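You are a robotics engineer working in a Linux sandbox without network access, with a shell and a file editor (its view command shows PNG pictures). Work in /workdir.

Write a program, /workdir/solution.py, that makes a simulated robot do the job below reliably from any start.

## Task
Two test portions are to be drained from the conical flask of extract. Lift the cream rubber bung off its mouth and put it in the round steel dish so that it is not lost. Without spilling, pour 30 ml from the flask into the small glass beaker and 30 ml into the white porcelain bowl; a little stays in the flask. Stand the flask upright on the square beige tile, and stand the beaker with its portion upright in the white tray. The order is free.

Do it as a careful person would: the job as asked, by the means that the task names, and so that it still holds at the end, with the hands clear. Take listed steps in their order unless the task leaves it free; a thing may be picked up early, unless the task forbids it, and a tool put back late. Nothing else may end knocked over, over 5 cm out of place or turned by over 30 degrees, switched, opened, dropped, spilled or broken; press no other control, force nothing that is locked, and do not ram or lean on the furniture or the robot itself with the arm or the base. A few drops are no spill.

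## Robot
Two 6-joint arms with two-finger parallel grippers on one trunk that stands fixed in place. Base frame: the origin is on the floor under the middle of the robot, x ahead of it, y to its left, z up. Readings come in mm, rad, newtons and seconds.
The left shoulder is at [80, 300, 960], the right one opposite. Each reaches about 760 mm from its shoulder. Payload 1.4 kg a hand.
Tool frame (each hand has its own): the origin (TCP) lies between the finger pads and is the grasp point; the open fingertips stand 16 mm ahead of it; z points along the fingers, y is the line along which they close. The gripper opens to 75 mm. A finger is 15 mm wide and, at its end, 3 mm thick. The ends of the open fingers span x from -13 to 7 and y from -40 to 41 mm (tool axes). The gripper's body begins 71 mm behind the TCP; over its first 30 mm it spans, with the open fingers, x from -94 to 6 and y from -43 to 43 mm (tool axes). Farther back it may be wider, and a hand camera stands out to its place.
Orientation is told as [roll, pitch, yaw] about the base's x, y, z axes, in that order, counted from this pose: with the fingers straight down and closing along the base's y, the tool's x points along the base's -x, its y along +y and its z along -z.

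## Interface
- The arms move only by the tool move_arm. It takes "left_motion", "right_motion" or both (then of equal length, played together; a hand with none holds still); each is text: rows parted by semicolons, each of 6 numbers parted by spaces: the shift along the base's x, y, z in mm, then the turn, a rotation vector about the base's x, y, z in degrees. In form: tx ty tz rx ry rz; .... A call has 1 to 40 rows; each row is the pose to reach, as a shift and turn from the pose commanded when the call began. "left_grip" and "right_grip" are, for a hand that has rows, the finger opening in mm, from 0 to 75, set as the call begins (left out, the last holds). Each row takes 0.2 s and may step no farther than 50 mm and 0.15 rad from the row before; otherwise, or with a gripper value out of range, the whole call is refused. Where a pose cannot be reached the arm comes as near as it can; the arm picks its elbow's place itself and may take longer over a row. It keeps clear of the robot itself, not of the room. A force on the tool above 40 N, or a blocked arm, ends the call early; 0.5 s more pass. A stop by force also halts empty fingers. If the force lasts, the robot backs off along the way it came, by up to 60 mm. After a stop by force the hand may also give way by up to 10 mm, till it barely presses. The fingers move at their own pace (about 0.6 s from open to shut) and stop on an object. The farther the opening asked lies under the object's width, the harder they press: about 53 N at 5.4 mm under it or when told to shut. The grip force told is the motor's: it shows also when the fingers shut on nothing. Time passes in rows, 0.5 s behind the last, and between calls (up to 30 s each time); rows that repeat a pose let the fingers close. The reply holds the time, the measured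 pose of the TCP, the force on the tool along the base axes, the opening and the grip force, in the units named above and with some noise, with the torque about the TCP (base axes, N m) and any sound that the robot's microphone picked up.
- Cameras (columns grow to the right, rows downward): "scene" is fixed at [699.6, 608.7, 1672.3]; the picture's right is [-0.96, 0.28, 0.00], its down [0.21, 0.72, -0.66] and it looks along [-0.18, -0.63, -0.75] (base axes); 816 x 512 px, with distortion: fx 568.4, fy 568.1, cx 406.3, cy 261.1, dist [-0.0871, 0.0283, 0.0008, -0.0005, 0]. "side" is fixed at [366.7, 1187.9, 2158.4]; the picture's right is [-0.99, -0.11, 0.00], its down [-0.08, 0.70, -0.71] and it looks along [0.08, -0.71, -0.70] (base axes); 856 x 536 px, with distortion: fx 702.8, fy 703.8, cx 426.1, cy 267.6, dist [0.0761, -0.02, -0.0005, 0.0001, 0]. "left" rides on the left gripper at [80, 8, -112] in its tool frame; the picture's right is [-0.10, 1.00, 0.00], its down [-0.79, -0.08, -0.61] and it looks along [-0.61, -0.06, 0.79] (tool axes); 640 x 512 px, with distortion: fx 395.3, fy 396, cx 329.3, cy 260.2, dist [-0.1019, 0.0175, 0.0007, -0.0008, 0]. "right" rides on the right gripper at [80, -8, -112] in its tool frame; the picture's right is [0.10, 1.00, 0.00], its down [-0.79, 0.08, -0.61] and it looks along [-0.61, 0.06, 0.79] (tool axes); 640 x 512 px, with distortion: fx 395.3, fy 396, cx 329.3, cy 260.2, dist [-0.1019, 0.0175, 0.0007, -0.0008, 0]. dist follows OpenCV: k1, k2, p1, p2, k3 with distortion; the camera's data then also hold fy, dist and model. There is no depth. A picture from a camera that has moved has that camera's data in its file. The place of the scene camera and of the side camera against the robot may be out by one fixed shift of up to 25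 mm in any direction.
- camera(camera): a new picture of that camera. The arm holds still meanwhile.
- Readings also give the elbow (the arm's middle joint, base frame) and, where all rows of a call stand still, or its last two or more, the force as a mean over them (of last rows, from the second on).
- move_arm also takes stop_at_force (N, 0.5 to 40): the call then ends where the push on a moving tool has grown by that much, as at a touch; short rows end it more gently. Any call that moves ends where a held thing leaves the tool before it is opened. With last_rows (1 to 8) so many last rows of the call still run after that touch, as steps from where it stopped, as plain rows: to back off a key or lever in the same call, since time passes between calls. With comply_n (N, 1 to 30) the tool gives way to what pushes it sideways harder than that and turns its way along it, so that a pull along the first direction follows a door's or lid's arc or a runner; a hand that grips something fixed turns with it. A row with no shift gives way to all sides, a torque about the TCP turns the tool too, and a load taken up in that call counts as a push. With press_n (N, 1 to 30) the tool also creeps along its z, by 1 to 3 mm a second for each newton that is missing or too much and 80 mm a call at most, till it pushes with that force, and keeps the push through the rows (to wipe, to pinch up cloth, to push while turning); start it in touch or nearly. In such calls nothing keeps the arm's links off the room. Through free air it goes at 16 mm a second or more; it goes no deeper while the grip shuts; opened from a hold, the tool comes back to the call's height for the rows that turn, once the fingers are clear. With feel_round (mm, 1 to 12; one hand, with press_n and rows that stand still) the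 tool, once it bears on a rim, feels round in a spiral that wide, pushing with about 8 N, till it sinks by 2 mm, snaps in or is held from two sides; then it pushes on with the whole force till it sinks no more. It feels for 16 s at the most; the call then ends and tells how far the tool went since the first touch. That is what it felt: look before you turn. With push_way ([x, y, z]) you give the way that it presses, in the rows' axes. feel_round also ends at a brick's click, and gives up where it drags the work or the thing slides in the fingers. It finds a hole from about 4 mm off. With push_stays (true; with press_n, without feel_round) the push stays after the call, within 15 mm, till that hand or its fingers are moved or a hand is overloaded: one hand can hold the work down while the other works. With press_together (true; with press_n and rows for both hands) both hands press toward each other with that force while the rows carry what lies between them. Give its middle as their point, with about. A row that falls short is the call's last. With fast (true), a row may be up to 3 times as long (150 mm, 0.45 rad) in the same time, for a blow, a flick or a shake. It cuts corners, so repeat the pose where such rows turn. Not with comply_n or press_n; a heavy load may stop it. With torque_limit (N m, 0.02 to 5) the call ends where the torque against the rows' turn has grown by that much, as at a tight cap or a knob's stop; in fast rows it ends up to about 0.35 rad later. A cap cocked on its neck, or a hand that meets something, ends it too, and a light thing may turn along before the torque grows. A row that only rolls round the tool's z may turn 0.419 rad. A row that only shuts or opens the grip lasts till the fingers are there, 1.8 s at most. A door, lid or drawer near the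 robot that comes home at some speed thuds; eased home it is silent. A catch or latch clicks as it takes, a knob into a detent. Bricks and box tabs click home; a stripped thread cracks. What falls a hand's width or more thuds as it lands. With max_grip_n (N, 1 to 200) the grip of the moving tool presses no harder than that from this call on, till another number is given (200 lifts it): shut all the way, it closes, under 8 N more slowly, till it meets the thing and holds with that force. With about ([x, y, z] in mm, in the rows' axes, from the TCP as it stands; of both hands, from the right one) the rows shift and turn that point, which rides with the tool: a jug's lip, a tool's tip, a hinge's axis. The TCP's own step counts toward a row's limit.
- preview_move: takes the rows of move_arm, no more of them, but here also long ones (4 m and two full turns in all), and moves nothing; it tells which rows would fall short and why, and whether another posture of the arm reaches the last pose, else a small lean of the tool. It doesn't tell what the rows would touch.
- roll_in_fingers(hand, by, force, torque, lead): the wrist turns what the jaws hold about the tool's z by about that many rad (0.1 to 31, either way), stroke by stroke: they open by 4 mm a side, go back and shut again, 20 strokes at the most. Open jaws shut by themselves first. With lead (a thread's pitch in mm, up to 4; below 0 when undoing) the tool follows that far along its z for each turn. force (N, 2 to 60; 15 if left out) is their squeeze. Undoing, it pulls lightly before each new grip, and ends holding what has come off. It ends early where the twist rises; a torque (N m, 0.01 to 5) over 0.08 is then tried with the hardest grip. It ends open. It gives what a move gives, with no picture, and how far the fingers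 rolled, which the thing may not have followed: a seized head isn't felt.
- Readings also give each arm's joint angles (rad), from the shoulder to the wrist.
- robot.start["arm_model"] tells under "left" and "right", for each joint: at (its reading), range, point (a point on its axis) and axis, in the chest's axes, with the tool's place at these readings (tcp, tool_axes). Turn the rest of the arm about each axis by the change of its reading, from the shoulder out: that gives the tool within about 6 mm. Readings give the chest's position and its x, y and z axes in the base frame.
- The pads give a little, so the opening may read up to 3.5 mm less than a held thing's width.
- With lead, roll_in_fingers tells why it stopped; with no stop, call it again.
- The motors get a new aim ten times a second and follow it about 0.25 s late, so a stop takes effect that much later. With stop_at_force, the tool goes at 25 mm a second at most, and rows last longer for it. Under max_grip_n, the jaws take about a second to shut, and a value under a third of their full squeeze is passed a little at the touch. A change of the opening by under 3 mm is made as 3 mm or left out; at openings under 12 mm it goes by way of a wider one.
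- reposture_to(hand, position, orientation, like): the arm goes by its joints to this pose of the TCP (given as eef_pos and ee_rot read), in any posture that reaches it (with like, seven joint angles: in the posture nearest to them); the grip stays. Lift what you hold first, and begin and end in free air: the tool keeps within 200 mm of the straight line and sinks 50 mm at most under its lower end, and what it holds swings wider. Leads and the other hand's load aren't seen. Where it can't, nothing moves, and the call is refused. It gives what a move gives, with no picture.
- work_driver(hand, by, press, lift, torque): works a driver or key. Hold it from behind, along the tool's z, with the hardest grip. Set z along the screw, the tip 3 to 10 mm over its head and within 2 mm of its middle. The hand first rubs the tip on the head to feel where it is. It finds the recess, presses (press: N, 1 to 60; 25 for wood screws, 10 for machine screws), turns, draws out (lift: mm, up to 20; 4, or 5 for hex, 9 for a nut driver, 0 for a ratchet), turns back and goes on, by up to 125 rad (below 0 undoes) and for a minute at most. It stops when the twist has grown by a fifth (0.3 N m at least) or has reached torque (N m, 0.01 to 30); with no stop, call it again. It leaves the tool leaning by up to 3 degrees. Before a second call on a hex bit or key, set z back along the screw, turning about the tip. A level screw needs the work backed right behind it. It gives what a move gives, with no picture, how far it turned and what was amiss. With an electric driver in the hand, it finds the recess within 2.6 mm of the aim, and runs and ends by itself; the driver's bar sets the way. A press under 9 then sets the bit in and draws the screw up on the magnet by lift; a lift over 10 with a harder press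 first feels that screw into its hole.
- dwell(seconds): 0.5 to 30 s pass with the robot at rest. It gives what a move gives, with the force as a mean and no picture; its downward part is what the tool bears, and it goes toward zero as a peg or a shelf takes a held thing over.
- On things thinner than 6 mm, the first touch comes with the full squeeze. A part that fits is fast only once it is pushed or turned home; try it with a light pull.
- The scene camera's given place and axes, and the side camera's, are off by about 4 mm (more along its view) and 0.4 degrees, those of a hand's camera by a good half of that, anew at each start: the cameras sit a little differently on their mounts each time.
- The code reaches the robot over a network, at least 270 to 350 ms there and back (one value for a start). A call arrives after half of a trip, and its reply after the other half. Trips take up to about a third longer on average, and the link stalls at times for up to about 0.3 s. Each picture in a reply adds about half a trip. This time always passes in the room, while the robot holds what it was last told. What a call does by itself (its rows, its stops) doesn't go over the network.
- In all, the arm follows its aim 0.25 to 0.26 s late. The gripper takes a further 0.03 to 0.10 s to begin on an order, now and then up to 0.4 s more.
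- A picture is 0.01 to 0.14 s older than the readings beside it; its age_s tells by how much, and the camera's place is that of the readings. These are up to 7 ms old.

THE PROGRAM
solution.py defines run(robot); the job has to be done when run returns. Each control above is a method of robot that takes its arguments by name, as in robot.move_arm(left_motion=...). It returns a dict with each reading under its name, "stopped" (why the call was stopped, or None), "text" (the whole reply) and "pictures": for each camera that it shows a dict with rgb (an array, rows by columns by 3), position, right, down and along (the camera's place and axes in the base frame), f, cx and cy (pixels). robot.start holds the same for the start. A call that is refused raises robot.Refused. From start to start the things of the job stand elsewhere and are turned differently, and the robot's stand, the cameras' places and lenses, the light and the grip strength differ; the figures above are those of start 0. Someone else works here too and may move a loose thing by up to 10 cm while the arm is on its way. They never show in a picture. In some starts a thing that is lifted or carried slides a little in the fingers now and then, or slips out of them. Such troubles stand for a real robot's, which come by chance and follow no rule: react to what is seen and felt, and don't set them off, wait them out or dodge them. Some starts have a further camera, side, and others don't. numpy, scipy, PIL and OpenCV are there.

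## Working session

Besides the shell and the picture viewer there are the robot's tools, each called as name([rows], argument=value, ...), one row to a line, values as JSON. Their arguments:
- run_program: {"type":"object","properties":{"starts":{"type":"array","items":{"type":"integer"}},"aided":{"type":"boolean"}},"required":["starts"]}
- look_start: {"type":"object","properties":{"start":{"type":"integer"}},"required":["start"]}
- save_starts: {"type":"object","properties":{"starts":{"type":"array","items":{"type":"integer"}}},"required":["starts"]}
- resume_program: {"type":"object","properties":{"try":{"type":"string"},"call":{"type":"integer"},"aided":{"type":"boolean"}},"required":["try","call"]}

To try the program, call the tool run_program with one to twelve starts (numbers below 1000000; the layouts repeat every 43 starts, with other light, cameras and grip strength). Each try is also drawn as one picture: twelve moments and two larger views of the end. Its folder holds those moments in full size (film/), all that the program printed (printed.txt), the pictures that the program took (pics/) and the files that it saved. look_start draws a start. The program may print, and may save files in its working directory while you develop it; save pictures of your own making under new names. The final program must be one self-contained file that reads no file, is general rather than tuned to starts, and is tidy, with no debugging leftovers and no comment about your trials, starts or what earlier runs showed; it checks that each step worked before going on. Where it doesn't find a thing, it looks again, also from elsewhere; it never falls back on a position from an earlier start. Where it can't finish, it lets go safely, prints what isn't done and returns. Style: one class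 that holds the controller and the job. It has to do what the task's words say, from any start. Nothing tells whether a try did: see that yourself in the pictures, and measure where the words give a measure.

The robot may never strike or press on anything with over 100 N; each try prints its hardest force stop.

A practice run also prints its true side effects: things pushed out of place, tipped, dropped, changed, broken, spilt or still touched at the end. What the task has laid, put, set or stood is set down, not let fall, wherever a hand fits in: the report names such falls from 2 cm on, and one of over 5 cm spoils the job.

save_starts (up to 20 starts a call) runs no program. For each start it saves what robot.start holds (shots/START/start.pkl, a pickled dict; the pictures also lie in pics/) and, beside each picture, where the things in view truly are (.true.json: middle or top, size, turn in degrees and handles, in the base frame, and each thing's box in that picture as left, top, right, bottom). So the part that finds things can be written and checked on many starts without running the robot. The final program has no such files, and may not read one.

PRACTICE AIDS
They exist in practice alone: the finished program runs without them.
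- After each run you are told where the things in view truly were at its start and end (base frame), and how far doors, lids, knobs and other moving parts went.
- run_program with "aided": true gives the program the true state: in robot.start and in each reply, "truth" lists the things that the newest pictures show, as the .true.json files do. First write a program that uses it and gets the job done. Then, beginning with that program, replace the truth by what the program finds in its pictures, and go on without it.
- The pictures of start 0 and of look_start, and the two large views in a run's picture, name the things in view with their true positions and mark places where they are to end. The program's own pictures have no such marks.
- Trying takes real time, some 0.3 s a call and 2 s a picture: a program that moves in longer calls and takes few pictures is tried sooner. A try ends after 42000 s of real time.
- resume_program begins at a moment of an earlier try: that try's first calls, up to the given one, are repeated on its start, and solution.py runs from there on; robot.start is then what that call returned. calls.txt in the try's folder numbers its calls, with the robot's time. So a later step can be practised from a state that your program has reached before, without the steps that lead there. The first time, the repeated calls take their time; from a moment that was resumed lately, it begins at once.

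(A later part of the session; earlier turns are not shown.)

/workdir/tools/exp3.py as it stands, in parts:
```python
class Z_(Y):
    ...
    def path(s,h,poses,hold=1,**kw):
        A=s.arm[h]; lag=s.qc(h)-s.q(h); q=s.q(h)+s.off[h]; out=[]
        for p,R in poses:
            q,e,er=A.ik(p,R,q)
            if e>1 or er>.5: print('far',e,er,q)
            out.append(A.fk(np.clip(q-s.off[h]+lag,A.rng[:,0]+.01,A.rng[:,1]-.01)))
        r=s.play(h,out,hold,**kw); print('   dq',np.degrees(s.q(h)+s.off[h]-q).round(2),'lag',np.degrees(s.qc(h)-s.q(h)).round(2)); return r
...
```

run_program(starts=[40,41,42,43503,29086,37760,80133,17827,45618,28217,25651,69404])

```text
start 40: the program ran to its end; ended at 580 s after 364 calls; force stops 0; side effects: none; picture: runs/021_start40/film.png
truly, at the start (base frame, mm): rubber bung middle [797.0, 66.0, 939.0], turned -63.0 degrees; steel weighing dish middle [541.0, -243.0, 805.0], turned 172.0 degrees; conical flask middle [798.0, 65.0, 857.0], turned -63.0 degrees; small beaker middle [634.0, 111.0, 824.0], turned 33.0 degrees; evaporating dish middle [539.0, -35.0, 805.0], turned -161.0 degrees; cooling tile middle [705.0, -79.0, 794.0], turned 179.0 degrees; enamel tray middle [738.0, 294.0, 799.0], turned -179.0 degrees; moisture analyser power switch middle [726.0, 440.0, 833.0], turned to -0.0 degrees (shut 0.0, open 24.0); moisture analyser stop key middle [747.0, 445.0, 865.0], slid to -0.0 (shut 0.0, open 3.0); moisture analyser start key middle [770.0, 445.0, 865.0], slid to -0.0 (shut 0.0, open 3.0); weighing left drawer middle [675.0, 377.0, 576.0], slid to 0.0 (shut 0.0, open 360.0)
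truly, at the end (base frame, mm): rubber bung middle [534.0, -250.0, 805.0], turned -115.0 degrees; steel weighing dish middle [542.0, -244.0, 805.0], turned 172.0 degrees; conical flask middle [706.0, -79.0, 869.0], turned -135.0 degrees; small beaker middle [703.0, 294.0, 828.0], turned 44.0 degrees; evaporating dish middle [539.0, -35.0, 805.0], turned -161.0 degrees; cooling tile middle [705.0, -79.0, 794.0], turned 179.0 degrees; enamel tray middle [738.0, 294.0, 799.0], turned -179.0 degrees
truly, parts that move: moisture analyser power switch turns from 0 (shut) to 24 (open) degrees: -0 at the start, -0 to -0 on the way, -0 at the end; moisture analyser stop key slides from 0 (shut) to 3 (open) mm: -0 at the start, -0 to -0 on the way, -0 at the end; moisture analyser start key slides from 0 (shut) to 3 (open) mm: -0 at the start, -0 to -0 on the way, -0 at the end; weighing left drawer slides from 0 (shut) to 360 (open) mm: 0 at the start, 0 to 0 on the way, 0 at the end; weighing right drawer slides from 0 (shut) to 360 (open) mm: 0 at the start, 0 to 0 on the way, 0 at the end; moisture analyser lid turns from 0 (shut) to 85 (open) degrees: -0 at the start, -0 to -0 on the way, -0 at the end
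the beaker slid in the fingers; taking it anew
done, with 31 ml in the beaker and 33 ml in the bowl

start 41: the program ran to its end; ended at 357 s after 221 calls; force stops 0; side effects: none; picture: runs/021_start41/film.png
truly, at the start (base frame, mm): rubber bung middle [671.0, 21.0, 939.0], turned 90.0 degrees; steel weighing dish middle [513.0, -128.0, 805.0], turned 92.0 degrees; conical flask middle [671.0, 22.0, 857.0], turned 90.0 degrees; small beaker middle [571.0, 74.0, 824.0], turned 107.0 degrees; evaporating dish middle [510.0, -30.0, 805.0], turned 0.0 degrees; cooling tile middle [681.0, -257.0, 794.0], turned -27.0 degrees; enamel tray middle [650.0, 220.0, 799.0], turned 0.0 degrees; moisture analyser power switch middle [676.0, 390.0, 833.0], turned to -0.0 degrees (shut 0.0, open 24.0); moisture analyser stop key middle [697.0, 395.0, 865.0], slid to -0.0 (shut 0.0, open 3.0); moisture analyser start key middle [720.0, 395.0, 865.0], slid to -0.0 (shut 0.0, open 3.0); weighing left drawer middle [625.0, 327.0, 576.0], slid to 0.0 (shut 0.0, open 360.0); weighing right drawer middle [625.0, -68.0, 576.0], slid to 0.0 (shut 0.0, open 360.0)
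truly, at the end (base frame, mm): rubber bung middle [504.0, -132.0, 805.0], turned 83.0 degrees; steel weighing dish middle [513.0, -127.0, 805.0], turned 91.0 degrees; conical flask middle [685.0, -254.0, 869.0], turned 67.0 degrees; small beaker middle [664.0, 220.0, 828.0], turned 124.0 degrees; evaporating dish middle [510.0, -30.0, 805.0], turned 0.0 degrees; cooling tile middle [681.0, -257.0, 794.0], turned -27.0 degrees; enamel tray middle [650.0, 220.0, 799.0], turned 0.0 degrees; moisture analyser power switch middle [676.0, 390.0, 833.0], turned to -0.0 degrees (shut 0.0, open 24.0); moisture analyser stop key middle [697.0, 395.0, 865.0], slid to -0.0 (shut 0.0, open 3.0); moisture analyser start key middle [720.0, 395.0, 865.0], slid to -0.0 (shut 0.0, open 3.0)
truly, parts that move: moisture analyser power switch turns from 0 (shut) to 24 (open) degrees: -0 at the start, -0 to -0 on the way, -0 at the end; moisture analyser stop key slides from 0 (shut) to 3 (open) mm: -0 at the start, -0 to -0 on the way, -0 at the end; moisture analyser start key slides from 0 (shut) to 3 (open) mm: -0 at the start, -0 to -0 on the way, -0 at the end; weighing left drawer slides from 0 (shut) to 360 (open) mm: 0 at the start, 0 to 0 on the way, 0 at the end; weighing right drawer slides from 0 (shut) to 360 (open) mm: 0 at the start, 0 to 0 on the way, 0 at the end; moisture analyser lid turns from 0 (shut) to 85 (open) degrees: -0 at the start, -0 to -0 on the way, -0 at the end
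done, with 30 ml in the beaker and 30 ml in the bowl

start 42: the program ran to its end; ended at 411 s after 262 calls; force stops 0; side effects: none; picture: runs/021_start42/film.png
truly, at the start (base frame, mm): rubber bung middle [739.0, 56.0, 939.0], turned -17.0 degrees; steel weighing dish middle [521.0, -91.0, 805.0], turned 12.0 degrees; conical flask middle [740.0, 56.0, 857.0], turned -17.0 degrees; small beaker middle [608.0, 129.0, 824.0], turned 164.0 degrees; evaporating dish middle [484.0, 78.0, 805.0], turned 49.0 degrees; cooling tile middle [693.0, -127.0, 794.0], turned 143.0 degrees; enamel tray middle [650.0, 320.0, 799.0], turned 0.0 degrees; moisture analyser power switch middle [676.0, 490.0, 833.0], turned to -0.0 degrees (shut 0.0, open 24.0); moisture analyser stop key middle [697.0, 495.0, 865.0], slid to -0.0 (shut 0.0, open 3.0); moisture analyser start key middle [720.0, 495.0, 865.0], slid to -0.0 (shut 0.0, open 3.0); weighing left drawer middle [625.0, 427.0, 576.0], slid to 0.0 (shut 0.0, open 360.0)
truly, at the end (base frame, mm): rubber bung middle [513.0, -87.0, 805.0], turned -50.0 degrees; steel weighing dish middle [521.0, -91.0, 805.0], turned 12.0 degrees; conical flask middle [695.0, -130.0, 869.0], turned -30.0 degrees; small beaker middle [653.0, 320.0, 828.0], turned -171.0 degrees; evaporating dish middle [484.0, 78.0, 805.0], turned 49.0 degrees; cooling tile middle [693.0, -127.0, 794.0], turned 143.0 degrees; enamel tray middle [650.0, 320.0, 799.0], turned 0.0 degrees; moisture analyser power switch middle [676.0, 490.0, 833.0], turned to -0.0 degrees (shut 0.0, open 24.0)
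truly, parts that move: moisture analyser power switch turns from 0 (shut) to 24 (open) degrees: -0 at the start, -0 to -0 on the way, -0 at the end; moisture analyser stop key slides from 0 (shut) to 3 (open) mm: -0 at the start, -0 to -0 on the way, -0 at the end; moisture analyser start key slides from 0 (shut) to 3 (open) mm: -0 at the start, -0 to -0 on the way, -0 at the end; weighing left drawer slides from 0 (shut) to 360 (open) mm: 0 at the start, 0 to 0 on the way, 0 at the end; weighing right drawer slides from 0 (shut) to 360 (open) mm: 0 at the start, 0 to 0 on the way, 0 at the end; moisture analyser lid turns from 0 (shut) to 85 (open) degrees: -0 at the start, -0 to -0 on the way, -0 at the end
the beaker slid in the fingers; taking it anew
not done: the bowl holds 34 ml

start 43503: the program ran to its end; ended at 445 s after 263 calls; force stops 0; side effects: none; picture: runs/021_start43503/film.png
truly, at the start (base frame, mm): rubber bung middle [760.0, -5.0, 939.0], turned 67.0 degrees; steel weighing dish middle [505.0, -260.0, 805.0], turned 11.0 degrees; conical flask middle [761.0, -4.0, 857.0], turned 67.0 degrees; small beaker middle [552.0, 59.0, 824.0], turned -104.0 degrees; evaporating dish middle [480.0, -57.0, 805.0], turned -5.0 degrees; cooling tile middle [677.0, -178.0, 794.0], turned -75.0 degrees; enamel tray middle [528.0, 277.0, 799.0], turned -81.0 degrees; moisture analyser power switch middle [676.0, 390.0, 833.0], turned to -0.0 degrees (shut 0.0, open 24.0); moisture analyser stop key middle [697.0, 395.0, 865.0], slid to -0.0 (shut 0.0, open 3.0); moisture analyser start key middle [720.0, 395.0, 865.0], slid to -0.0 (shut 0.0, open 3.0); weighing left drawer middle [625.0, 327.0, 576.0], slid to 0.0 (shut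 0.0, open 360.0); weighing right drawer middle [625.0, -68.0, 576.0], slid to 0.0 (shut 0.0, open 360.0); field soil clod middle [581.0, 700.0, 801.0], turned 10.0 degrees; moisture tin middle [580.0, 700.0, 802.0], turned -90.0 degrees
truly, at the end (base frame, mm): rubber bung middle [504.0, -262.0, 805.0], turned 48.0 degrees; steel weighing dish middle [505.0, -260.0, 805.0], turned 10.0 degrees; conical flask middle [678.0, -179.0, 869.0], turned 56.0 degrees; small beaker middle [529.0, 275.0, 828.0], turned -79.0 degrees; evaporating dish middle [480.0, -57.0, 805.0], turned -5.0 degrees; cooling tile middle [677.0, -178.0, 794.0], turned -75.0 degrees; enamel tray middle [528.0, 277.0, 799.0], turned -81.0 degrees; moisture analyser power switch middle [676.0, 390.0, 833.0], turned to -0.0 degrees (shut 0.0, open 24.0); moisture analyser stop key middle [697.0, 395.0, 865.0], slid to -0.0 (shut 0.0, open 3.0); moisture analyser start key middle [720.0, 395.0, 865.0], slid to -0.0 (shut 0.0, open 3.0)
truly, parts that move: moisture analyser power switch turns from 0 (shut) to 24 (open) degrees: -0 at the start, -0 to -0 on the way, -0 at the end; moisture analyser stop key slides from 0 (shut) to 3 (open) mm: -0 at the start, -0 to -0 on the way, -0 at the end; moisture analyser start key slides from 0 (shut) to 3 (open) mm: -0 at the start, -0 to -0 on the way, -0 at the end; weighing left drawer slides from 0 (shut) to 360 (open) mm: 0 at the start, 0 to 0 on the way, 0 at the end; weighing right drawer slides from 0 (shut) to 360 (open) mm: 0 at the start, 0 to 0 on the way, 0 at the end; moisture analyser lid turns from 0 (shut) to 85 (open) degrees: -0 at the start, -0 to -0 on the way, -0 at the end
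done, with 29 ml in the beaker and 32 ml in the bowl

start 29086: the program ran to its end; ended at 444 s after 278 calls; force stops 0; side effects: none; picture: runs/021_start29086/film.png
truly, at the start (base frame, mm): rubber bung middle [676.0, 32.0, 939.0], turned -30.0 degrees; steel weighing dish middle [503.0, -188.0, 805.0], turned -99.0 degrees; conical flask middle [677.0, 31.0, 857.0], turned -30.0 degrees; small beaker middle [555.0, 165.0, 824.0], turned -180.0 degrees; evaporating dish middle [531.0, 29.0, 805.0], turned -20.0 degrees; cooling tile middle [711.0, -129.0, 794.0], turned -79.0 degrees; enamel tray middle [728.0, 240.0, 799.0], turned -87.0 degrees; moisture analyser power switch middle [676.0, 440.0, 833.0], turned to -0.0 degrees (shut 0.0, open 24.0); moisture analyser stop key middle [697.0, 445.0, 865.0], slid to -0.0 (shut 0.0, open 3.0); moisture analyser start key middle [720.0, 445.0, 865.0], slid to -0.0 (shut 0.0, open 3.0); weighing left drawer middle [625.0, 377.0, 576.0], slid to 0.0 (shut 0.0, open 360.0)
truly, at the end (base frame, mm): rubber bung middle [494.0, -191.0, 805.0], turned -43.0 degrees; steel weighing dish middle [503.0, -188.0, 805.0], turned -99.0 degrees; conical flask middle [714.0, -132.0, 869.0], turned -43.0 degrees; small beaker middle [723.0, 243.0, 828.0], turned -170.0 degrees; evaporating dish middle [531.0, 29.0, 805.0], turned -20.0 degrees; cooling tile middle [711.0, -129.0, 794.0], turned -79.0 degrees; enamel tray middle [728.0, 240.0, 799.0], turned -87.0 degrees; moisture analyser power switch middle [676.0, 440.0, 833.0], turned to -0.0 degrees (shut 0.0, open 24.0); moisture analyser stop key middle [697.0, 445.0, 865.0], slid to -0.0 (shut 0.0, open 3.0); moisture analyser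 start key middle [720.0, 445.0, 865.0], slid to -0.0 (shut 0.0, open 3.0)
truly, parts that move: moisture analyser power switch turns from 0 (shut) to 24 (open) degrees: -0 at the start, -0 to -0 on the way, -0 at the end; moisture analyser stop key slides from 0 (shut) to 3 (open) mm: -0 at the start, -0 to -0 on the way, -0 at the end; moisture analyser start key slides from 0 (shut) to 3 (open) mm: -0 at the start, -0 to -0 on the way, -0 at the end; weighing left drawer slides from 0 (shut) to 360 (open) mm: 0 at the start, 0 to 0 on the way, 0 at the end; weighing right drawer slides from 0 (shut) to 360 (open) mm: 0 at the start, 0 to 0 on the way, 0 at the end; moisture analyser lid turns from 0 (shut) to 85 (open) degrees: -0 at the start, -0 to -0 on the way, -0 at the end
not done: the beaker holds 36 ml

start 37760: the program ran to its end; ended at 339 s after 224 calls; force stops 0; side effects: none; picture: runs/021_start37760/film.png
truly, at the start (base frame, mm): rubber bung middle [713.0, -12.0, 939.0], turned 95.0 degrees; steel weighing dish middle [531.0, -231.0, 805.0], turned -150.0 degrees; conical flask middle [713.0, -11.0, 857.0], turned 95.0 degrees; small beaker middle [605.0, 61.0, 824.0], turned -150.0 degrees; evaporating dish middle [571.0, -68.0, 805.0], turned -175.0 degrees; cooling tile middle [740.0, -266.0, 794.0], turned -91.0 degrees; enamel tray middle [732.0, 232.0, 799.0], turned 6.0 degrees; moisture analyser power switch middle [726.0, 390.0, 833.0], turned to -0.0 degrees (shut 0.0, open 24.0); moisture analyser stop key middle [747.0, 395.0, 865.0], slid to -0.0 (shut 0.0, open 3.0); moisture analyser start key middle [770.0, 395.0, 865.0], slid to -0.0 (shut 0.0, open 3.0); weighing left drawer middle [675.0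, 327.0, 576.0], slid to 0.0 (shut 0.0, open 360.0)
truly, at the end (base frame, mm): rubber bung middle [524.0, -235.0, 805.0], turned 78.0 degrees; steel weighing dish middle [532.0, -232.0, 805.0], turned -151.0 degrees; conical flask middle [743.0, -267.0, 869.0], turned 45.0 degrees; small beaker middle [703.0, 229.0, 828.0], turned -132.0 degrees; evaporating dish middle [571.0, -68.0, 805.0], turned -175.0 degrees; cooling tile middle [740.0, -266.0, 794.0], turned -91.0 degrees; enamel tray middle [732.0, 232.0, 799.0], turned 6.0 degrees
truly, parts that move: moisture analyser power switch turns from 0 (shut) to 24 (open) degrees: -0 at the start, -0 to -0 on the way, -0 at the end; moisture analyser stop key slides from 0 (shut) to 3 (open) mm: -0 at the start, -0 to -0 on the way, -0 at the end; moisture analyser start key slides from 0 (shut) to 3 (open) mm: -0 at the start, -0 to -0 on the way, -0 at the end; weighing left drawer slides from 0 (shut) to 360 (open) mm: 0 at the start, 0 to 0 on the way, 0 at the end; weighing right drawer slides from 0 (shut) to 360 (open) mm: 0 at the start, 0 to 0 on the way, 0 at the end; moisture analyser lid turns from 0 (shut) to 85 (open) degrees: -0 at the start, -0 to -0 on the way, -0 at the end
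done, with 29 ml in the beaker and 31 ml in the bowl

start 80133: the program ran to its end; ended at 335 s after 222 calls; force stops 0; side effects: none; picture: runs/021_start80133/film.png
truly, at the start (base frame, mm): rubber bung middle [709.0, 61.0, 939.0], turned -95.0 degrees; steel weighing dish middle [482.0, -178.0, 805.0], turned 149.0 degrees; conical flask middle [709.0, 60.0, 857.0], turned -95.0 degrees; small beaker middle [595.0, 80.0, 824.0], turned -107.0 degrees; evaporating dish middle [493.0, -34.0, 805.0], turned 142.0 degrees; cooling tile middle [715.0, -195.0, 794.0], turned 13.0 degrees; enamel tray middle [650.0, 220.0, 799.0], turned 0.0 degrees; moisture analyser power switch middle [676.0, 390.0, 833.0], turned to -0.0 degrees (shut 0.0, open 24.0); moisture analyser stop key middle [697.0, 395.0, 865.0], slid to -0.0 (shut 0.0, open 3.0); moisture analyser start key middle [720.0, 395.0, 865.0], slid to -0.0 (shut 0.0, open 3.0); weighing left drawer middle [625.0, 327.0, 576.0], slid to 0.0 (shut 0.0, open 360.0); field soil clod middle [581.0, 700.0, 801.0], turned 10.0 degrees; moisture tin middle [580.0, 700.0, 802.0], turned -90.0 degrees; weighing right drawer middle [625.0, -68.0, 576.0], slid to 0.0 (shut 0.0, open 360.0)
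truly, at the end (base frame, mm): rubber bung middle [490.0, -177.0, 805.0], turned -109.0 degrees; steel weighing dish middle [489.0, -178.0, 805.0], turned 150.0 degrees; conical flask middle [716.0, -194.0, 869.0], turned -114.0 degrees; small beaker middle [652.0, 221.0, 828.0], turned -92.0 degrees; evaporating dish middle [493.0, -34.0, 805.0], turned 142.0 degrees; cooling tile middle [715.0, -195.0, 794.0], turned 13.0 degrees; enamel tray middle [650.0, 220.0, 799.0], turned 0.0 degrees; moisture analyser power switch middle [676.0, 390.0, 833.0], turned to -0.0 degrees (shut 0.0, open 24.0); moisture analyser stop key middle [697.0, 395.0, 865.0], slid to -0.0 (shut 0.0, open 3.0); moisture analyser start key middle [720.0, 395.0, 865.0], slid to -0.0 (shut 0.0, open 3.0)
truly, parts that move: moisture analyser power switch turns from 0 (shut) to 24 (open) degrees: -0 at the start, -0 to -0 on the way, -0 at the end; moisture analyser stop key slides from 0 (shut) to 3 (open) mm: -0 at the start, -0 to -0 on the way, -0 at the end; moisture analyser start key slides from 0 (shut) to 3 (open) mm: -0 at the start, -0 to -0 on the way, -0 at the end; weighing left drawer slides from 0 (shut) to 360 (open) mm: 0 at the start, 0 to 0 on the way, 0 at the end; weighing right drawer slides from 0 (shut) to 360 (open) mm: 0 at the start, 0 to 0 on the way, 0 at the end; moisture analyser lid turns from 0 (shut) to 85 (open) degrees: -0 at the start, -0 to -0 on the way, -0 at the end
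done, with 30 ml in the beaker and 32 ml in the bowl

start 17827: the program ran to its end; ended at 734 s after 448 calls; force stops 0; side effects: none; picture: runs/021_start17827/film.png
truly, at the start (base frame, mm): rubber bung middle [806.0, 106.0, 939.0], turned -140.0 degrees; steel weighing dish middle [538.0, -151.0, 805.0], turned 63.0 degrees; conical flask middle [805.0, 105.0, 857.0], turned -139.0 degrees; small beaker middle [693.0, 122.0, 824.0], turned 179.0 degrees; evaporating dish middle [552.0, 32.0, 805.0], turned -52.0 degrees; cooling tile middle [792.0, -206.0, 794.0], turned 1.0 degrees; enamel tray middle [640.0, 279.0, 799.0], turned -176.0 degrees; moisture analyser power switch middle [726.0, 440.0, 833.0], turned to -0.0 degrees (shut 0.0, open 24.0); moisture analyser stop key middle [747.0, 445.0, 865.0], slid to -0.0 (shut 0.0, open 3.0); moisture analyser start key middle [770.0, 445.0, 865.0], slid to -0.0 (shut 0.0, open 3.0); weighing left drawer middle [675.0, 377.0, 576.0], slid to 0.0 (shut 0.0, open 360.0)
truly, at the end (base frame, mm): rubber bung middle [533.0, -153.0, 805.0], turned 166.0 degrees; steel weighing dish middle [538.0, -151.0, 805.0], turned 63.0 degrees; conical flask middle [792.0, -209.0, 869.0], turned 168.0 degrees; small beaker middle [640.0, 281.0, 828.0], turned 179.0 degrees; evaporating dish middle [552.0, 32.0, 805.0], turned -52.0 degrees; cooling tile middle [792.0, -206.0, 794.0], turned 1.0 degrees; enamel tray middle [640.0, 279.0, 799.0], turned -176.0 degrees
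truly, parts that move: moisture analyser power switch turns from 0 (shut) to 24 (open) degrees: -0 at the start, -0 to -0 on the way, -0 at the end; moisture analyser stop key slides from 0 (shut) to 3 (open) mm: -0 at the start, -0 to -0 on the way, -0 at the end; moisture analyser start key slides from 0 (shut) to 3 (open) mm: -0 at the start, -0 to -0 on the way, -0 at the end; weighing left drawer slides from 0 (shut) to 360 (open) mm: 0 at the start, 0 to 0 on the way, 0 at the end; weighing right drawer slides from 0 (shut) to 360 (open) mm: 0 at the start, 0 to 0 on the way, 0 at the end; moisture analyser lid turns from 0 (shut) to 85 (open) degrees: -0 at the start, -0 to -0 on the way, -0 at the end
only the fingertips reach the flask; taking it anew
only the fingertips reach the flask; taking it anew
the beaker slid in the fingers; taking it anew
done, with 29 ml in the beaker and 31 ml in the bowl

start 45618: the program ran to its end; ended at 428 s after 269 calls; force stops 0; side effects: none; picture: runs/021_start45618/film.png
truly, at the start (base frame, mm): rubber bung middle [730.0, 96.0, 939.0], turned 13.0 degrees; steel weighing dish middle [538.0, -98.0, 805.0], turned 99.0 degrees; conical flask middle [731.0, 96.0, 857.0], turned 13.0 degrees; small beaker middle [589.0, 126.0, 824.0], turned -36.0 degrees; evaporating dish middle [570.0, 19.0, 805.0], turned -23.0 degrees; cooling tile middle [687.0, -148.0, 794.0], turned 1.0 degrees; enamel tray middle [650.0, 270.0, 799.0], turned 0.0 degrees; moisture analyser power switch middle [676.0, 440.0, 833.0], turned to -0.0 degrees (shut 0.0, open 24.0); moisture analyser stop key middle [697.0, 445.0, 865.0], slid to -0.0 (shut 0.0, open 3.0); moisture analyser start key middle [720.0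, 445.0, 865.0], slid to -0.0 (shut 0.0, open 3.0); weighing left drawer middle [625.0, 377.0, 576.0], slid to 0.0 (shut 0.0, open 360.0)
truly, at the end (base frame, mm): rubber bung middle [532.0, -94.0, 805.0], turned -20.0 degrees; steel weighing dish middle [537.0, -98.0, 805.0], turned 99.0 degrees; conical flask middle [690.0, -151.0, 869.0], turned 37.0 degrees; small beaker middle [653.0, 279.0, 828.0], turned -20.0 degrees; evaporating dish middle [570.0, 19.0, 805.0], turned -23.0 degrees; cooling tile middle [687.0, -148.0, 794.0], turned 1.0 degrees; enamel tray middle [650.0, 270.0, 799.0], turned 0.0 degrees; moisture analyser power switch middle [676.0, 440.0, 833.0], turned to -0.0 degrees (shut 0.0, open 24.0); moisture analyser stop key middle [697.0, 445.0, 865.0], slid to -0.0 (shut 0.0, open 3.0)
truly, parts that move: moisture analyser power switch turns from 0 (shut) to 24 (open) degrees: -0 at the start, -0 to -0 on the way, -0 at the end; moisture analyser stop key slides from 0 (shut) to 3 (open) mm: -0 at the start, -0 to -0 on the way, -0 at the end; moisture analyser start key slides from 0 (shut) to 3 (open) mm: -0 at the start, -0 to -0 on the way, -0 at the end; weighing left drawer slides from 0 (shut) to 360 (open) mm: 0 at the start, 0 to 0 on the way, 0 at the end; weighing right drawer slides from 0 (shut) to 360 (open) mm: 0 at the start, 0 to 0 on the way, 0 at the end; moisture analyser lid turns from 0 (shut) to 85 (open) degrees: -0 at the start, -0 to -0 on the way, -0 at the end
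done, with 31 ml in the beaker and 31 ml in the bowl

start 28217: the program ran to its end; ended at 355 s after 233 calls; force stops 0; side effects: none; picture: runs/021_start28217/film.png
truly, at the start (base frame, mm): rubber bung middle [698.0, 53.0, 939.0], turned -168.0 degrees; steel weighing dish middle [481.0, -177.0, 805.0], turned 0.0 degrees; conical flask middle [697.0, 53.0, 857.0], turned -168.0 degrees; small beaker middle [500.0, 82.0, 824.0], turned 159.0 degrees; evaporating dish middle [483.0, -51.0, 805.0], turned 142.0 degrees; cooling tile middle [655.0, -112.0, 794.0], turned -76.0 degrees; enamel tray middle [637.0, 225.0, 799.0], turned 180.0 degrees; moisture analyser power switch middle [676.0, 390.0, 833.0], turned to -0.0 degrees (shut 0.0, open 24.0); moisture analyser stop key middle [697.0, 395.0, 865.0], slid to -0.0 (shut 0.0, open 3.0); moisture analyser start key middle [720.0, 395.0, 865.0], slid to -0.0 (shut 0.0, open 3.0); weighing left drawer middle [625.0, 327.0, 576.0], slid to 0.0 (shut 0.0, open 360.0); field soil clod middle [581.0, 700.0, 801.0], turned 10.0 degrees; moisture tin middle [580.0, 700.0, 802.0], turned -90.0 degrees; weighing right drawer middle [625.0, -68.0, 576.0], slid to 0.0 (shut 0.0, open 360.0)
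truly, at the end (base frame, mm): rubber bung middle [469.0, -181.0, 805.0], turned 174.0 degrees; steel weighing dish middle [481.0, -177.0, 805.0], turned 0.0 degrees; conical flask middle [655.0, -113.0, 869.0], turned -176.0 degrees; small beaker middle [639.0, 231.0, 828.0], turned 178.0 degrees; evaporating dish middle [484.0, -51.0, 805.0], turned 141.0 degrees; cooling tile middle [655.0, -112.0, 794.0], turned -76.0 degrees; enamel tray middle [637.0, 225.0, 799.0], turned 180.0 degrees; moisture analyser power switch middle [676.0, 390.0, 833.0], turned to -0.0 degrees (shut 0.0, open 24.0); moisture analyser stop key middle [697.0, 395.0, 865.0], slid to -0.0 (shut 0.0, open 3.0); moisture analyser start key middle [720.0, 395.0, 865.0], slid to -0.0 (shut 0.0, open 3.0)
truly, parts that move: moisture analyser power switch turns from 0 (shut) to 24 (open) degrees: -0 at the start, -0 to -0 on the way, -0 at the end; moisture analyser stop key slides from 0 (shut) to 3 (open) mm: -0 at the start, -0 to -0 on the way, -0 at the end; moisture analyser start key slides from 0 (shut) to 3 (open) mm: -0 at the start, -0 to -0 on the way, -0 at the end; weighing left drawer slides from 0 (shut) to 360 (open) mm: 0 at the start, 0 to 0 on the way, 0 at the end; weighing right drawer slides from 0 (shut) to 360 (open) mm: 0 at the start, 0 to 0 on the way, 0 at the end; moisture analyser lid turns from 0 (shut) to 85 (open) degrees: -0 at the start, -0 to -0 on the way, -0 at the end
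done, with 27 ml in the beaker and 31 ml in the bowl

start 25651: the program ran to its end; ended at 430 s after 271 calls; force stops 0; side effects: none; picture: runs/021_start25651/film.png
truly, at the start (base frame, mm): rubber bung middle [757.0, 58.0, 939.0], turned -28.0 degrees; steel weighing dish middle [554.0, -173.0, 805.0], turned -48.0 degrees; conical flask middle [758.0, 57.0, 857.0], turned -28.0 degrees; small beaker middle [625.0, 115.0, 824.0], turned 161.0 degrees; evaporating dish middle [554.0, 11.0, 805.0], turned 22.0 degrees; cooling tile middle [706.0, -123.0, 794.0], turned 177.0 degrees; enamel tray middle [651.0, 275.0, 799.0], turned 174.0 degrees; moisture analyser power switch middle [726.0, 440.0, 833.0], turned to -0.0 degrees (shut 0.0, open 24.0); moisture analyser stop key middle [747.0, 445.0, 865.0], slid to -0.0 (shut 0.0, open 3.0); moisture analyser start key middle [770.0, 445.0, 865.0], slid to -0.0 (shut 0.0, open 3.0); weighing left drawer middle [675.0, 377.0, 576.0], slid to 0.0 (shut 0.0, open 360.0)
truly, at the end (base frame, mm): rubber bung middle [557.0, -172.0, 805.0], turned -52.0 degrees; steel weighing dish middle [557.0, -174.0, 805.0], turned -48.0 degrees; conical flask middle [708.0, -126.0, 869.0], turned -93.0 degrees; small beaker middle [653.0, 275.0, 828.0], turned 178.0 degrees; evaporating dish middle [554.0, 11.0, 805.0], turned 22.0 degrees; cooling tile middle [706.0, -123.0, 794.0], turned 177.0 degrees; enamel tray middle [651.0, 275.0, 799.0], turned 174.0 degrees
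truly, parts that move: moisture analyser power switch turns from 0 (shut) to 24 (open) degrees: -0 at the start, -0 to -0 on the way, -0 at the end; moisture analyser stop key slides from 0 (shut) to 3 (open) mm: -0 at the start, -0 to -0 on the way, -0 at the end; moisture analyser start key slides from 0 (shut) to 3 (open) mm: -0 at the start, -0 to -0 on the way, -0 at the end; weighing left drawer slides from 0 (shut) to 360 (open) mm: 0 at the start, 0 to 0 on the way, 0 at the end; weighing right drawer slides from 0 (shut) to 360 (open) mm: 0 at the start, 0 to 0 on the way, 0 at the end; moisture analyser lid turns from 0 (shut) to 85 (open) degrees: -0 at the start, -0 to -0 on the way, -0 at the end
done, with 30 ml in the beaker and 32 ml in the bowl

start 69404: the program ran to its end; ended at 519 s after 324 calls; force stops 0; side effects: none; picture: runs/021_start69404/film.png
truly, at the start (base frame, mm): rubber bung middle [699.0, 114.0, 939.0], turned 168.0 degrees; steel weighing dish middle [492.0, -170.0, 805.0], turned 42.0 degrees; conical flask middle [698.0, 114.0, 857.0], turned 168.0 degrees; small beaker middle [486.0, 116.0, 824.0], turned 93.0 degrees; evaporating dish middle [565.0, -10.0, 805.0], turned -26.0 degrees; cooling tile middle [695.0, -202.0, 794.0], turned -76.0 degrees; enamel tray middle [650.0, 270.0, 799.0], turned 0.0 degrees; moisture analyser power switch middle [676.0, 440.0, 833.0], turned to -0.0 degrees (shut 0.0, open 24.0); moisture analyser stop key middle [697.0, 445.0, 865.0], slid to -0.0 (shut 0.0, open 3.0); moisture analyser start key middle [720.0, 445.0, 865.0], slid to -0.0 (shut 0.0, open 3.0); weighing left drawer middle [625.0, 377.0, 576.0], slid to 0.0 (shut 0.0, open 360.0)
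truly, at the end (base frame, mm): rubber bung middle [486.0, -165.0, 805.0], turned 136.0 degrees; steel weighing dish middle [492.0, -170.0, 805.0], turned 42.0 degrees; conical flask middle [694.0, -204.0, 869.0], turned 158.0 degrees; small beaker middle [653.0, 271.0, 828.0], turned 114.0 degrees; evaporating dish middle [565.0, -10.0, 805.0], turned -26.0 degrees; cooling tile middle [695.0, -202.0, 794.0], turned -76.0 degrees; enamel tray middle [650.0, 270.0, 799.0], turned 0.0 degrees; moisture analyser power switch middle [676.0, 440.0, 833.0], turned to -0.0 degrees (shut 0.0, open 24.0); moisture analyser stop key middle [697.0, 445.0, 865.0], slid to -0.0 (shut 0.0, open 3.0)
truly, parts that move: moisture analyser power switch turns from 0 (shut) to 24 (open) degrees: -0 at the start, -0 to -0 on the way, -0 at the end; moisture analyser stop key slides from 0 (shut) to 3 (open) mm: -0 at the start, -0 to -0 on the way, -0 at the end; moisture analyser start key slides from 0 (shut) to 3 (open) mm: -0 at the start, -0 to -0 on the way, -0 at the end; weighing left drawer slides from 0 (shut) to 360 (open) mm: 0 at the start, 0 to 0 on the way, 0 at the end; weighing right drawer slides from 0 (shut) to 360 (open) mm: 0 at the start, 0 to 0 on the way, 0 at the end; moisture analyser lid turns from 0 (shut) to 85 (open) degrees: -0 at the start, -0 to -0 on the way, -0 at the end
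the flask slid in the fingers; taking it anew
not done: the beaker holds 26 ml
```

```bash
cd /workdir; cat tools/replay.py; ls runs/021_start42; head -c 1500 runs/021_start42/calls.txt; ls runs/021_start42/pics | head -12; cat runs/021_start42/pics/$(ls runs/021_start42/pics | grep left.json | sed -n 5p)
```

```text
import sys; sys.path.insert(0,'/workdir/tools')
from t_search import *
import glob
class Rep:
    """pictures and readings of a calibration run"""
    def __init__(s,n):
        s.start=pickle.load(open(f'/workdir/shots/{n}/start.pkl','rb')); s.rec=pickle.load(open('/workdir/view/cal.pkl','rb'))[n]; s.k=0
    def camera(s,camera):
        r=s.rec[s.k] if s.rec[s.k]['h']==camera else next(r for r in s.rec if r['h']==camera)
        d=json.load(open(r['f']+'.json')); d['rgb']=cv2.imread(r['f']+'.png')[...,::-1]; return dict(pictures={camera:d})
calls.txt
film
film.png
pics
printed.txt
solution.py
1 3.5 s move_arm
2 7.3 s move_arm
3 7.7 s camera
4 8.3 s camera
5 8.8 s camera
6 9.4 s camera
7 18.3 s move_arm
8 18.7 s camera
9 19.3 s camera
10 20.0 s camera
11 24.0 s move_arm
12 24.4 s camera
13 24.9 s camera
14 25.5 s camera
15 29.2 s move_arm
16 29.7 s camera
17 30.2 s camera
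18 30.8 s camera
19 33.8 s move_arm
20 34.2 s camera
21 34.8 s camera
22 35.3 s camera
23 37.4 s move_arm
24 39.1 s move_arm
25 44.3 s move_arm
26 46.4 s move_arm
27 49.9 s move_arm
28 50.2 s camera
29 50.7 s camera
30 51.3 s camera
31 57.8 s move_arm
32 58.2 s camera
33 58.7 s camera
34 59.3 s camera
35 59.9 s camera
36 63.3 s move_arm
37 63.6 s camera
38 64.2 s camera
39 64.7 s camera
40 67.2 s move_arm
41 68.9 s move_arm
42 71.9 s move_arm
43 73.6 s move_arm
44 77.4 s move_arm
45 79.0 s move_arm
46 81.9 s move_arm
47 82.3 s camera
48 82.8 s camera
49 83.4 s camera
50 89.3 s move_arm
51 93.8 s move_arm
52 94.2 s camera
53 94.7 s camera
54 95.3 s camera
55 100.2 s move_arm
56 100.6 s camera
57 101.2 s camera
58 101.8 s camera
59 105.1 s move_arm
60 105.5 s camera
61 106.0 s camera
62 106.6 s camera
63 109.5 s move_arm
64 109.8 s camera
65 110.4 s camera
66 110.9 s camera
67 114.0 s move_arm
68 115.6 s move_arm
69 118.9 s move_arm
70 119.3 s camera
71 119.9 s camera
72 120.5 s camera
73 126.1 s move_arm
74 126.4 s camera
75 127.0 s camera
76 127.6 s camera
77 128.1 s camera
78 132.6 s move_arm
79 132.9 s camera
80 133.5 s camera
81 134.1 s camera
82 134.7 s camera
83 140.8 s move_arm
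84 141.2 s ca000_left.json
000_left.png
000_right.json
000_right.png
000_scene.json
000_scene.png
000_side.json
000_side.png
004_scene.json
004_scene.png
005_side.json
005_side.png
{"position": [589.6, 64.9, 900.2], "right": [0.0758, 0.9958, 0.0514], "down": [-0.3995, -0.0169, 0.9166], "along": [0.9136, -0.09, 0.3965], "f": 395.3, "cx": 329.3, "cy": 260.2, "fy": 396.0, "dist": [-0.1019, 0.0175, 0.0007, -0.0008, 0], "model": "radial", "age_s": 0.03}
```

View /workdir/runs/021_start29086/film.png

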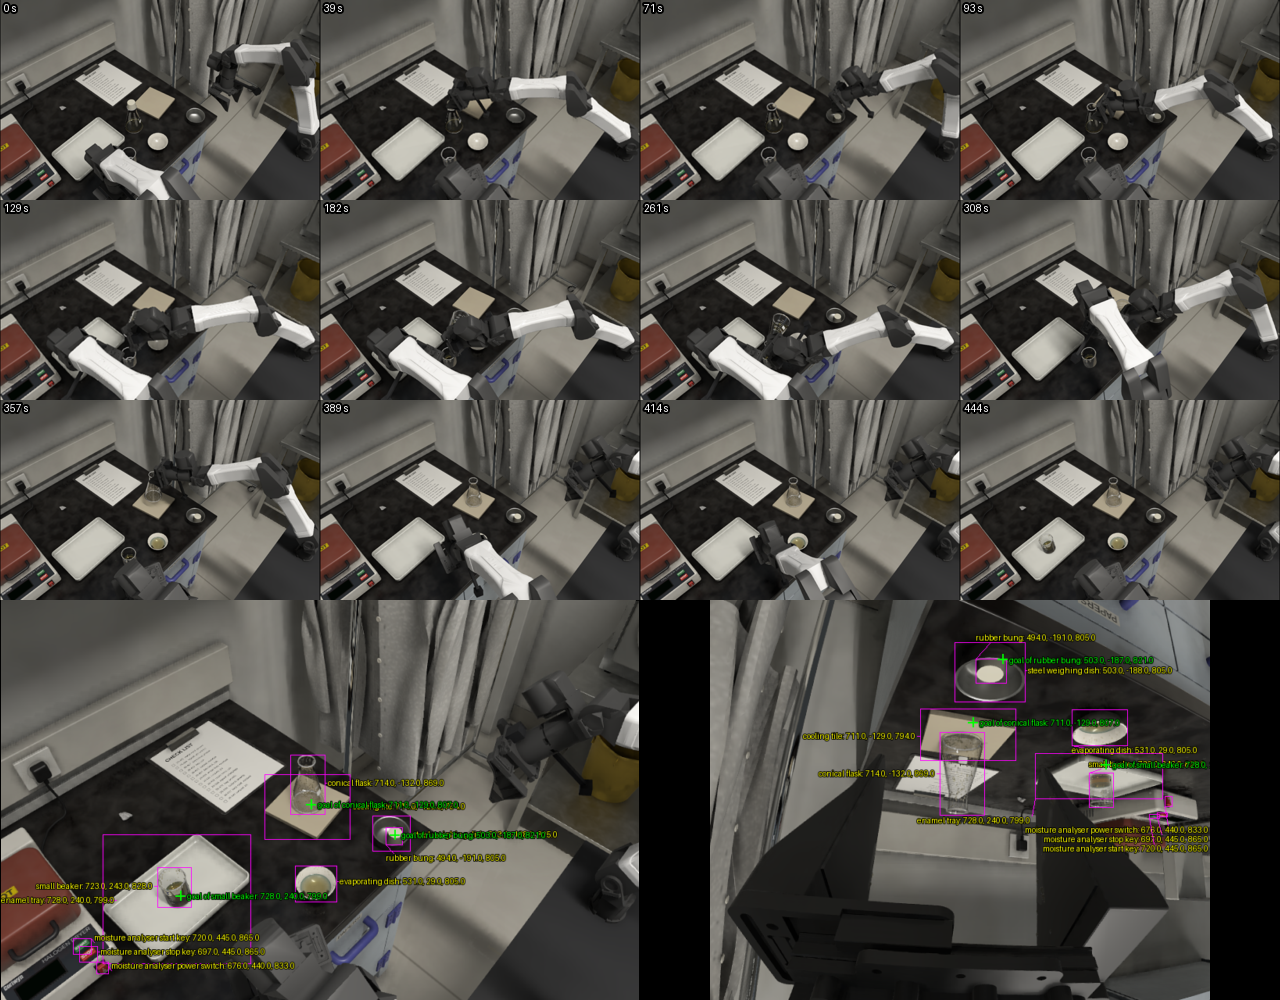

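save_starts(starts=[40,41,42,43503,29086,37760,80133,17827,45618,28217,25651,69404])

```text
shots/40: start.pkl, pics/000_scene.true.json, pics/000_right.true.json, pics/000_left.true.json, pics/000_side.true.json
shots/41: start.pkl, pics/000_scene.true.json, pics/000_right.true.json, pics/000_left.true.json, pics/000_side.true.json
shots/42: start.pkl, pics/000_scene.true.json, pics/000_right.true.json, pics/000_left.true.json, pics/000_side.true.json
shots/43503: start.pkl, pics/000_scene.true.json, pics/000_right.true.json, pics/000_left.true.json, pics/000_side.true.json
shots/29086: start.pkl, pics/000_scene.true.json, pics/000_right.true.json, pics/000_left.true.json, pics/000_side.true.json
shots/37760: start.pkl, pics/000_scene.true.json, pics/000_right.true.json, pics/000_left.true.json, pics/000_side.true.json
shots/80133: start.pkl, pics/000_scene.true.json, pics/000_right.true.json, pics/000_left.true.json, pics/000_side.true.json
shots/17827: start.pkl, pics/000_scene.true.json, pics/000_right.true.json, pics/000_left.true.json, pics/000_side.true.json
shots/45618: start.pkl, pics/000_scene.true.json, pics/000_right.true.json, pics/000_left.true.json, pics/000_side.true.json
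shots/28217: start.pkl, pics/000_scene.true.json, pics/000_right.true.json, pics/000_left.true.json, pics/000_side.true.json
shots/25651: start.pkl, pics/000_scene.true.json, pics/000_right.true.json, pics/000_left.true.json, pics/000_side.true.json
shots/69404: start.pkl, pics/000_scene.true.json, pics/000_right.true.json, pics/000_left.true.json, pics/000_side.true.json
```

```bash
cd /workdir; for n in 29086 69404 42 28217; do echo == $n; python3 - <<E
import glob,os
P={int(os.path.basename(f).split('_')[0]):os.path.basename(f).split('_')[1][:-4] for f in glob.glob('runs/021_start$n/pics/*.png')}
s=''
for l in open('runs/021_start$n/calls.txt'):
    i,t,_,k=l.split()[:4]; i=int(i)
    c={'scene':'s','side':'','left':'L','right':'R'}[P[i+1]] if k=='camera' else 'D%d '%i if k=='dwell' else '.'
    s+=c
print(s)
E
done
```

```text
== 29086
== 69404
== 42
== 28217Traceback (most recent call last):
  File "<stdin>", line 6, in <module>
KeyError: 9
Traceback (most recent call last):
  File "<stdin>", line 6, in <module>
KeyError: 9
Traceback (most recent call last):
  File "<stdin>", line 6, in <module>
KeyError: 9
Traceback (most recent call last):
  File "<stdin>", line 6, in <module>
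KeyError: 9
```

```bash
cd /workdir; ls runs/021_start29086/pics/*.png | xargs -n1 basename | head -24 | tr '\n' ' '; grep camera runs/021_start29086/calls.txt | head -20 | awk '{printf $1" "}'; echo; ls runs/021_start29086/pics/*.png | wc -l; grep -c camera runs/021_start29086/calls.txt; cat tools/mont.py
```

```text
000_left.png 000_right.png 000_scene.png 000_side.png 004_scene.png 005_side.png 006_left.png 007_right.png 010_scene.png 011_side.png 012_right.png 014_scene.png 015_side.png 016_right.png 018_scene.png 019_side.png 020_right.png 022_scene.png 023_side.png 024_right.png 030_scene.png 031_side.png 032_right.png 035_scene.png 3 4 5 6 8 9 10 12 13 14 16 17 18 20 21 22 26 27 28 30 
191
187
import sys,cv2,numpy as np
def montage(files,out,cols=2,scale=1.0,labels=None):
    ims=[cv2.imread(f) if isinstance(f,str) else f for f in files]
    ims=[cv2.resize(i,None,fx=scale,fy=scale,interpolation=cv2.INTER_AREA if scale<1 else cv2.INTER_CUBIC) for i in ims]
    h=max(i.shape[0] for i in ims); w=max(i.shape[1] for i in ims)
    rows=(len(ims)+cols-1)//cols
    M=np.zeros((rows*h,cols*w,3),np.uint8)
    for k,i in enumerate(ims):
        i=i.copy()
        lab=labels[k] if labels else (files[k][-32:] if isinstance(files[k],str) else str(k))
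        cv2.putText(i,lab,(3,12),0,0.42,(0,255,255),1)
        M[k//cols*h:k//cols*h+i.shape[0],k%cols*w:k%cols*w+i.shape[1]]=i
    cv2.imwrite(out,M)
if __name__=='__main__':
    montage(sys.argv[4:],sys.argv[1],int(sys.argv[2]),float(sys.argv[3]))xargs: basename: terminated by signal 13
```

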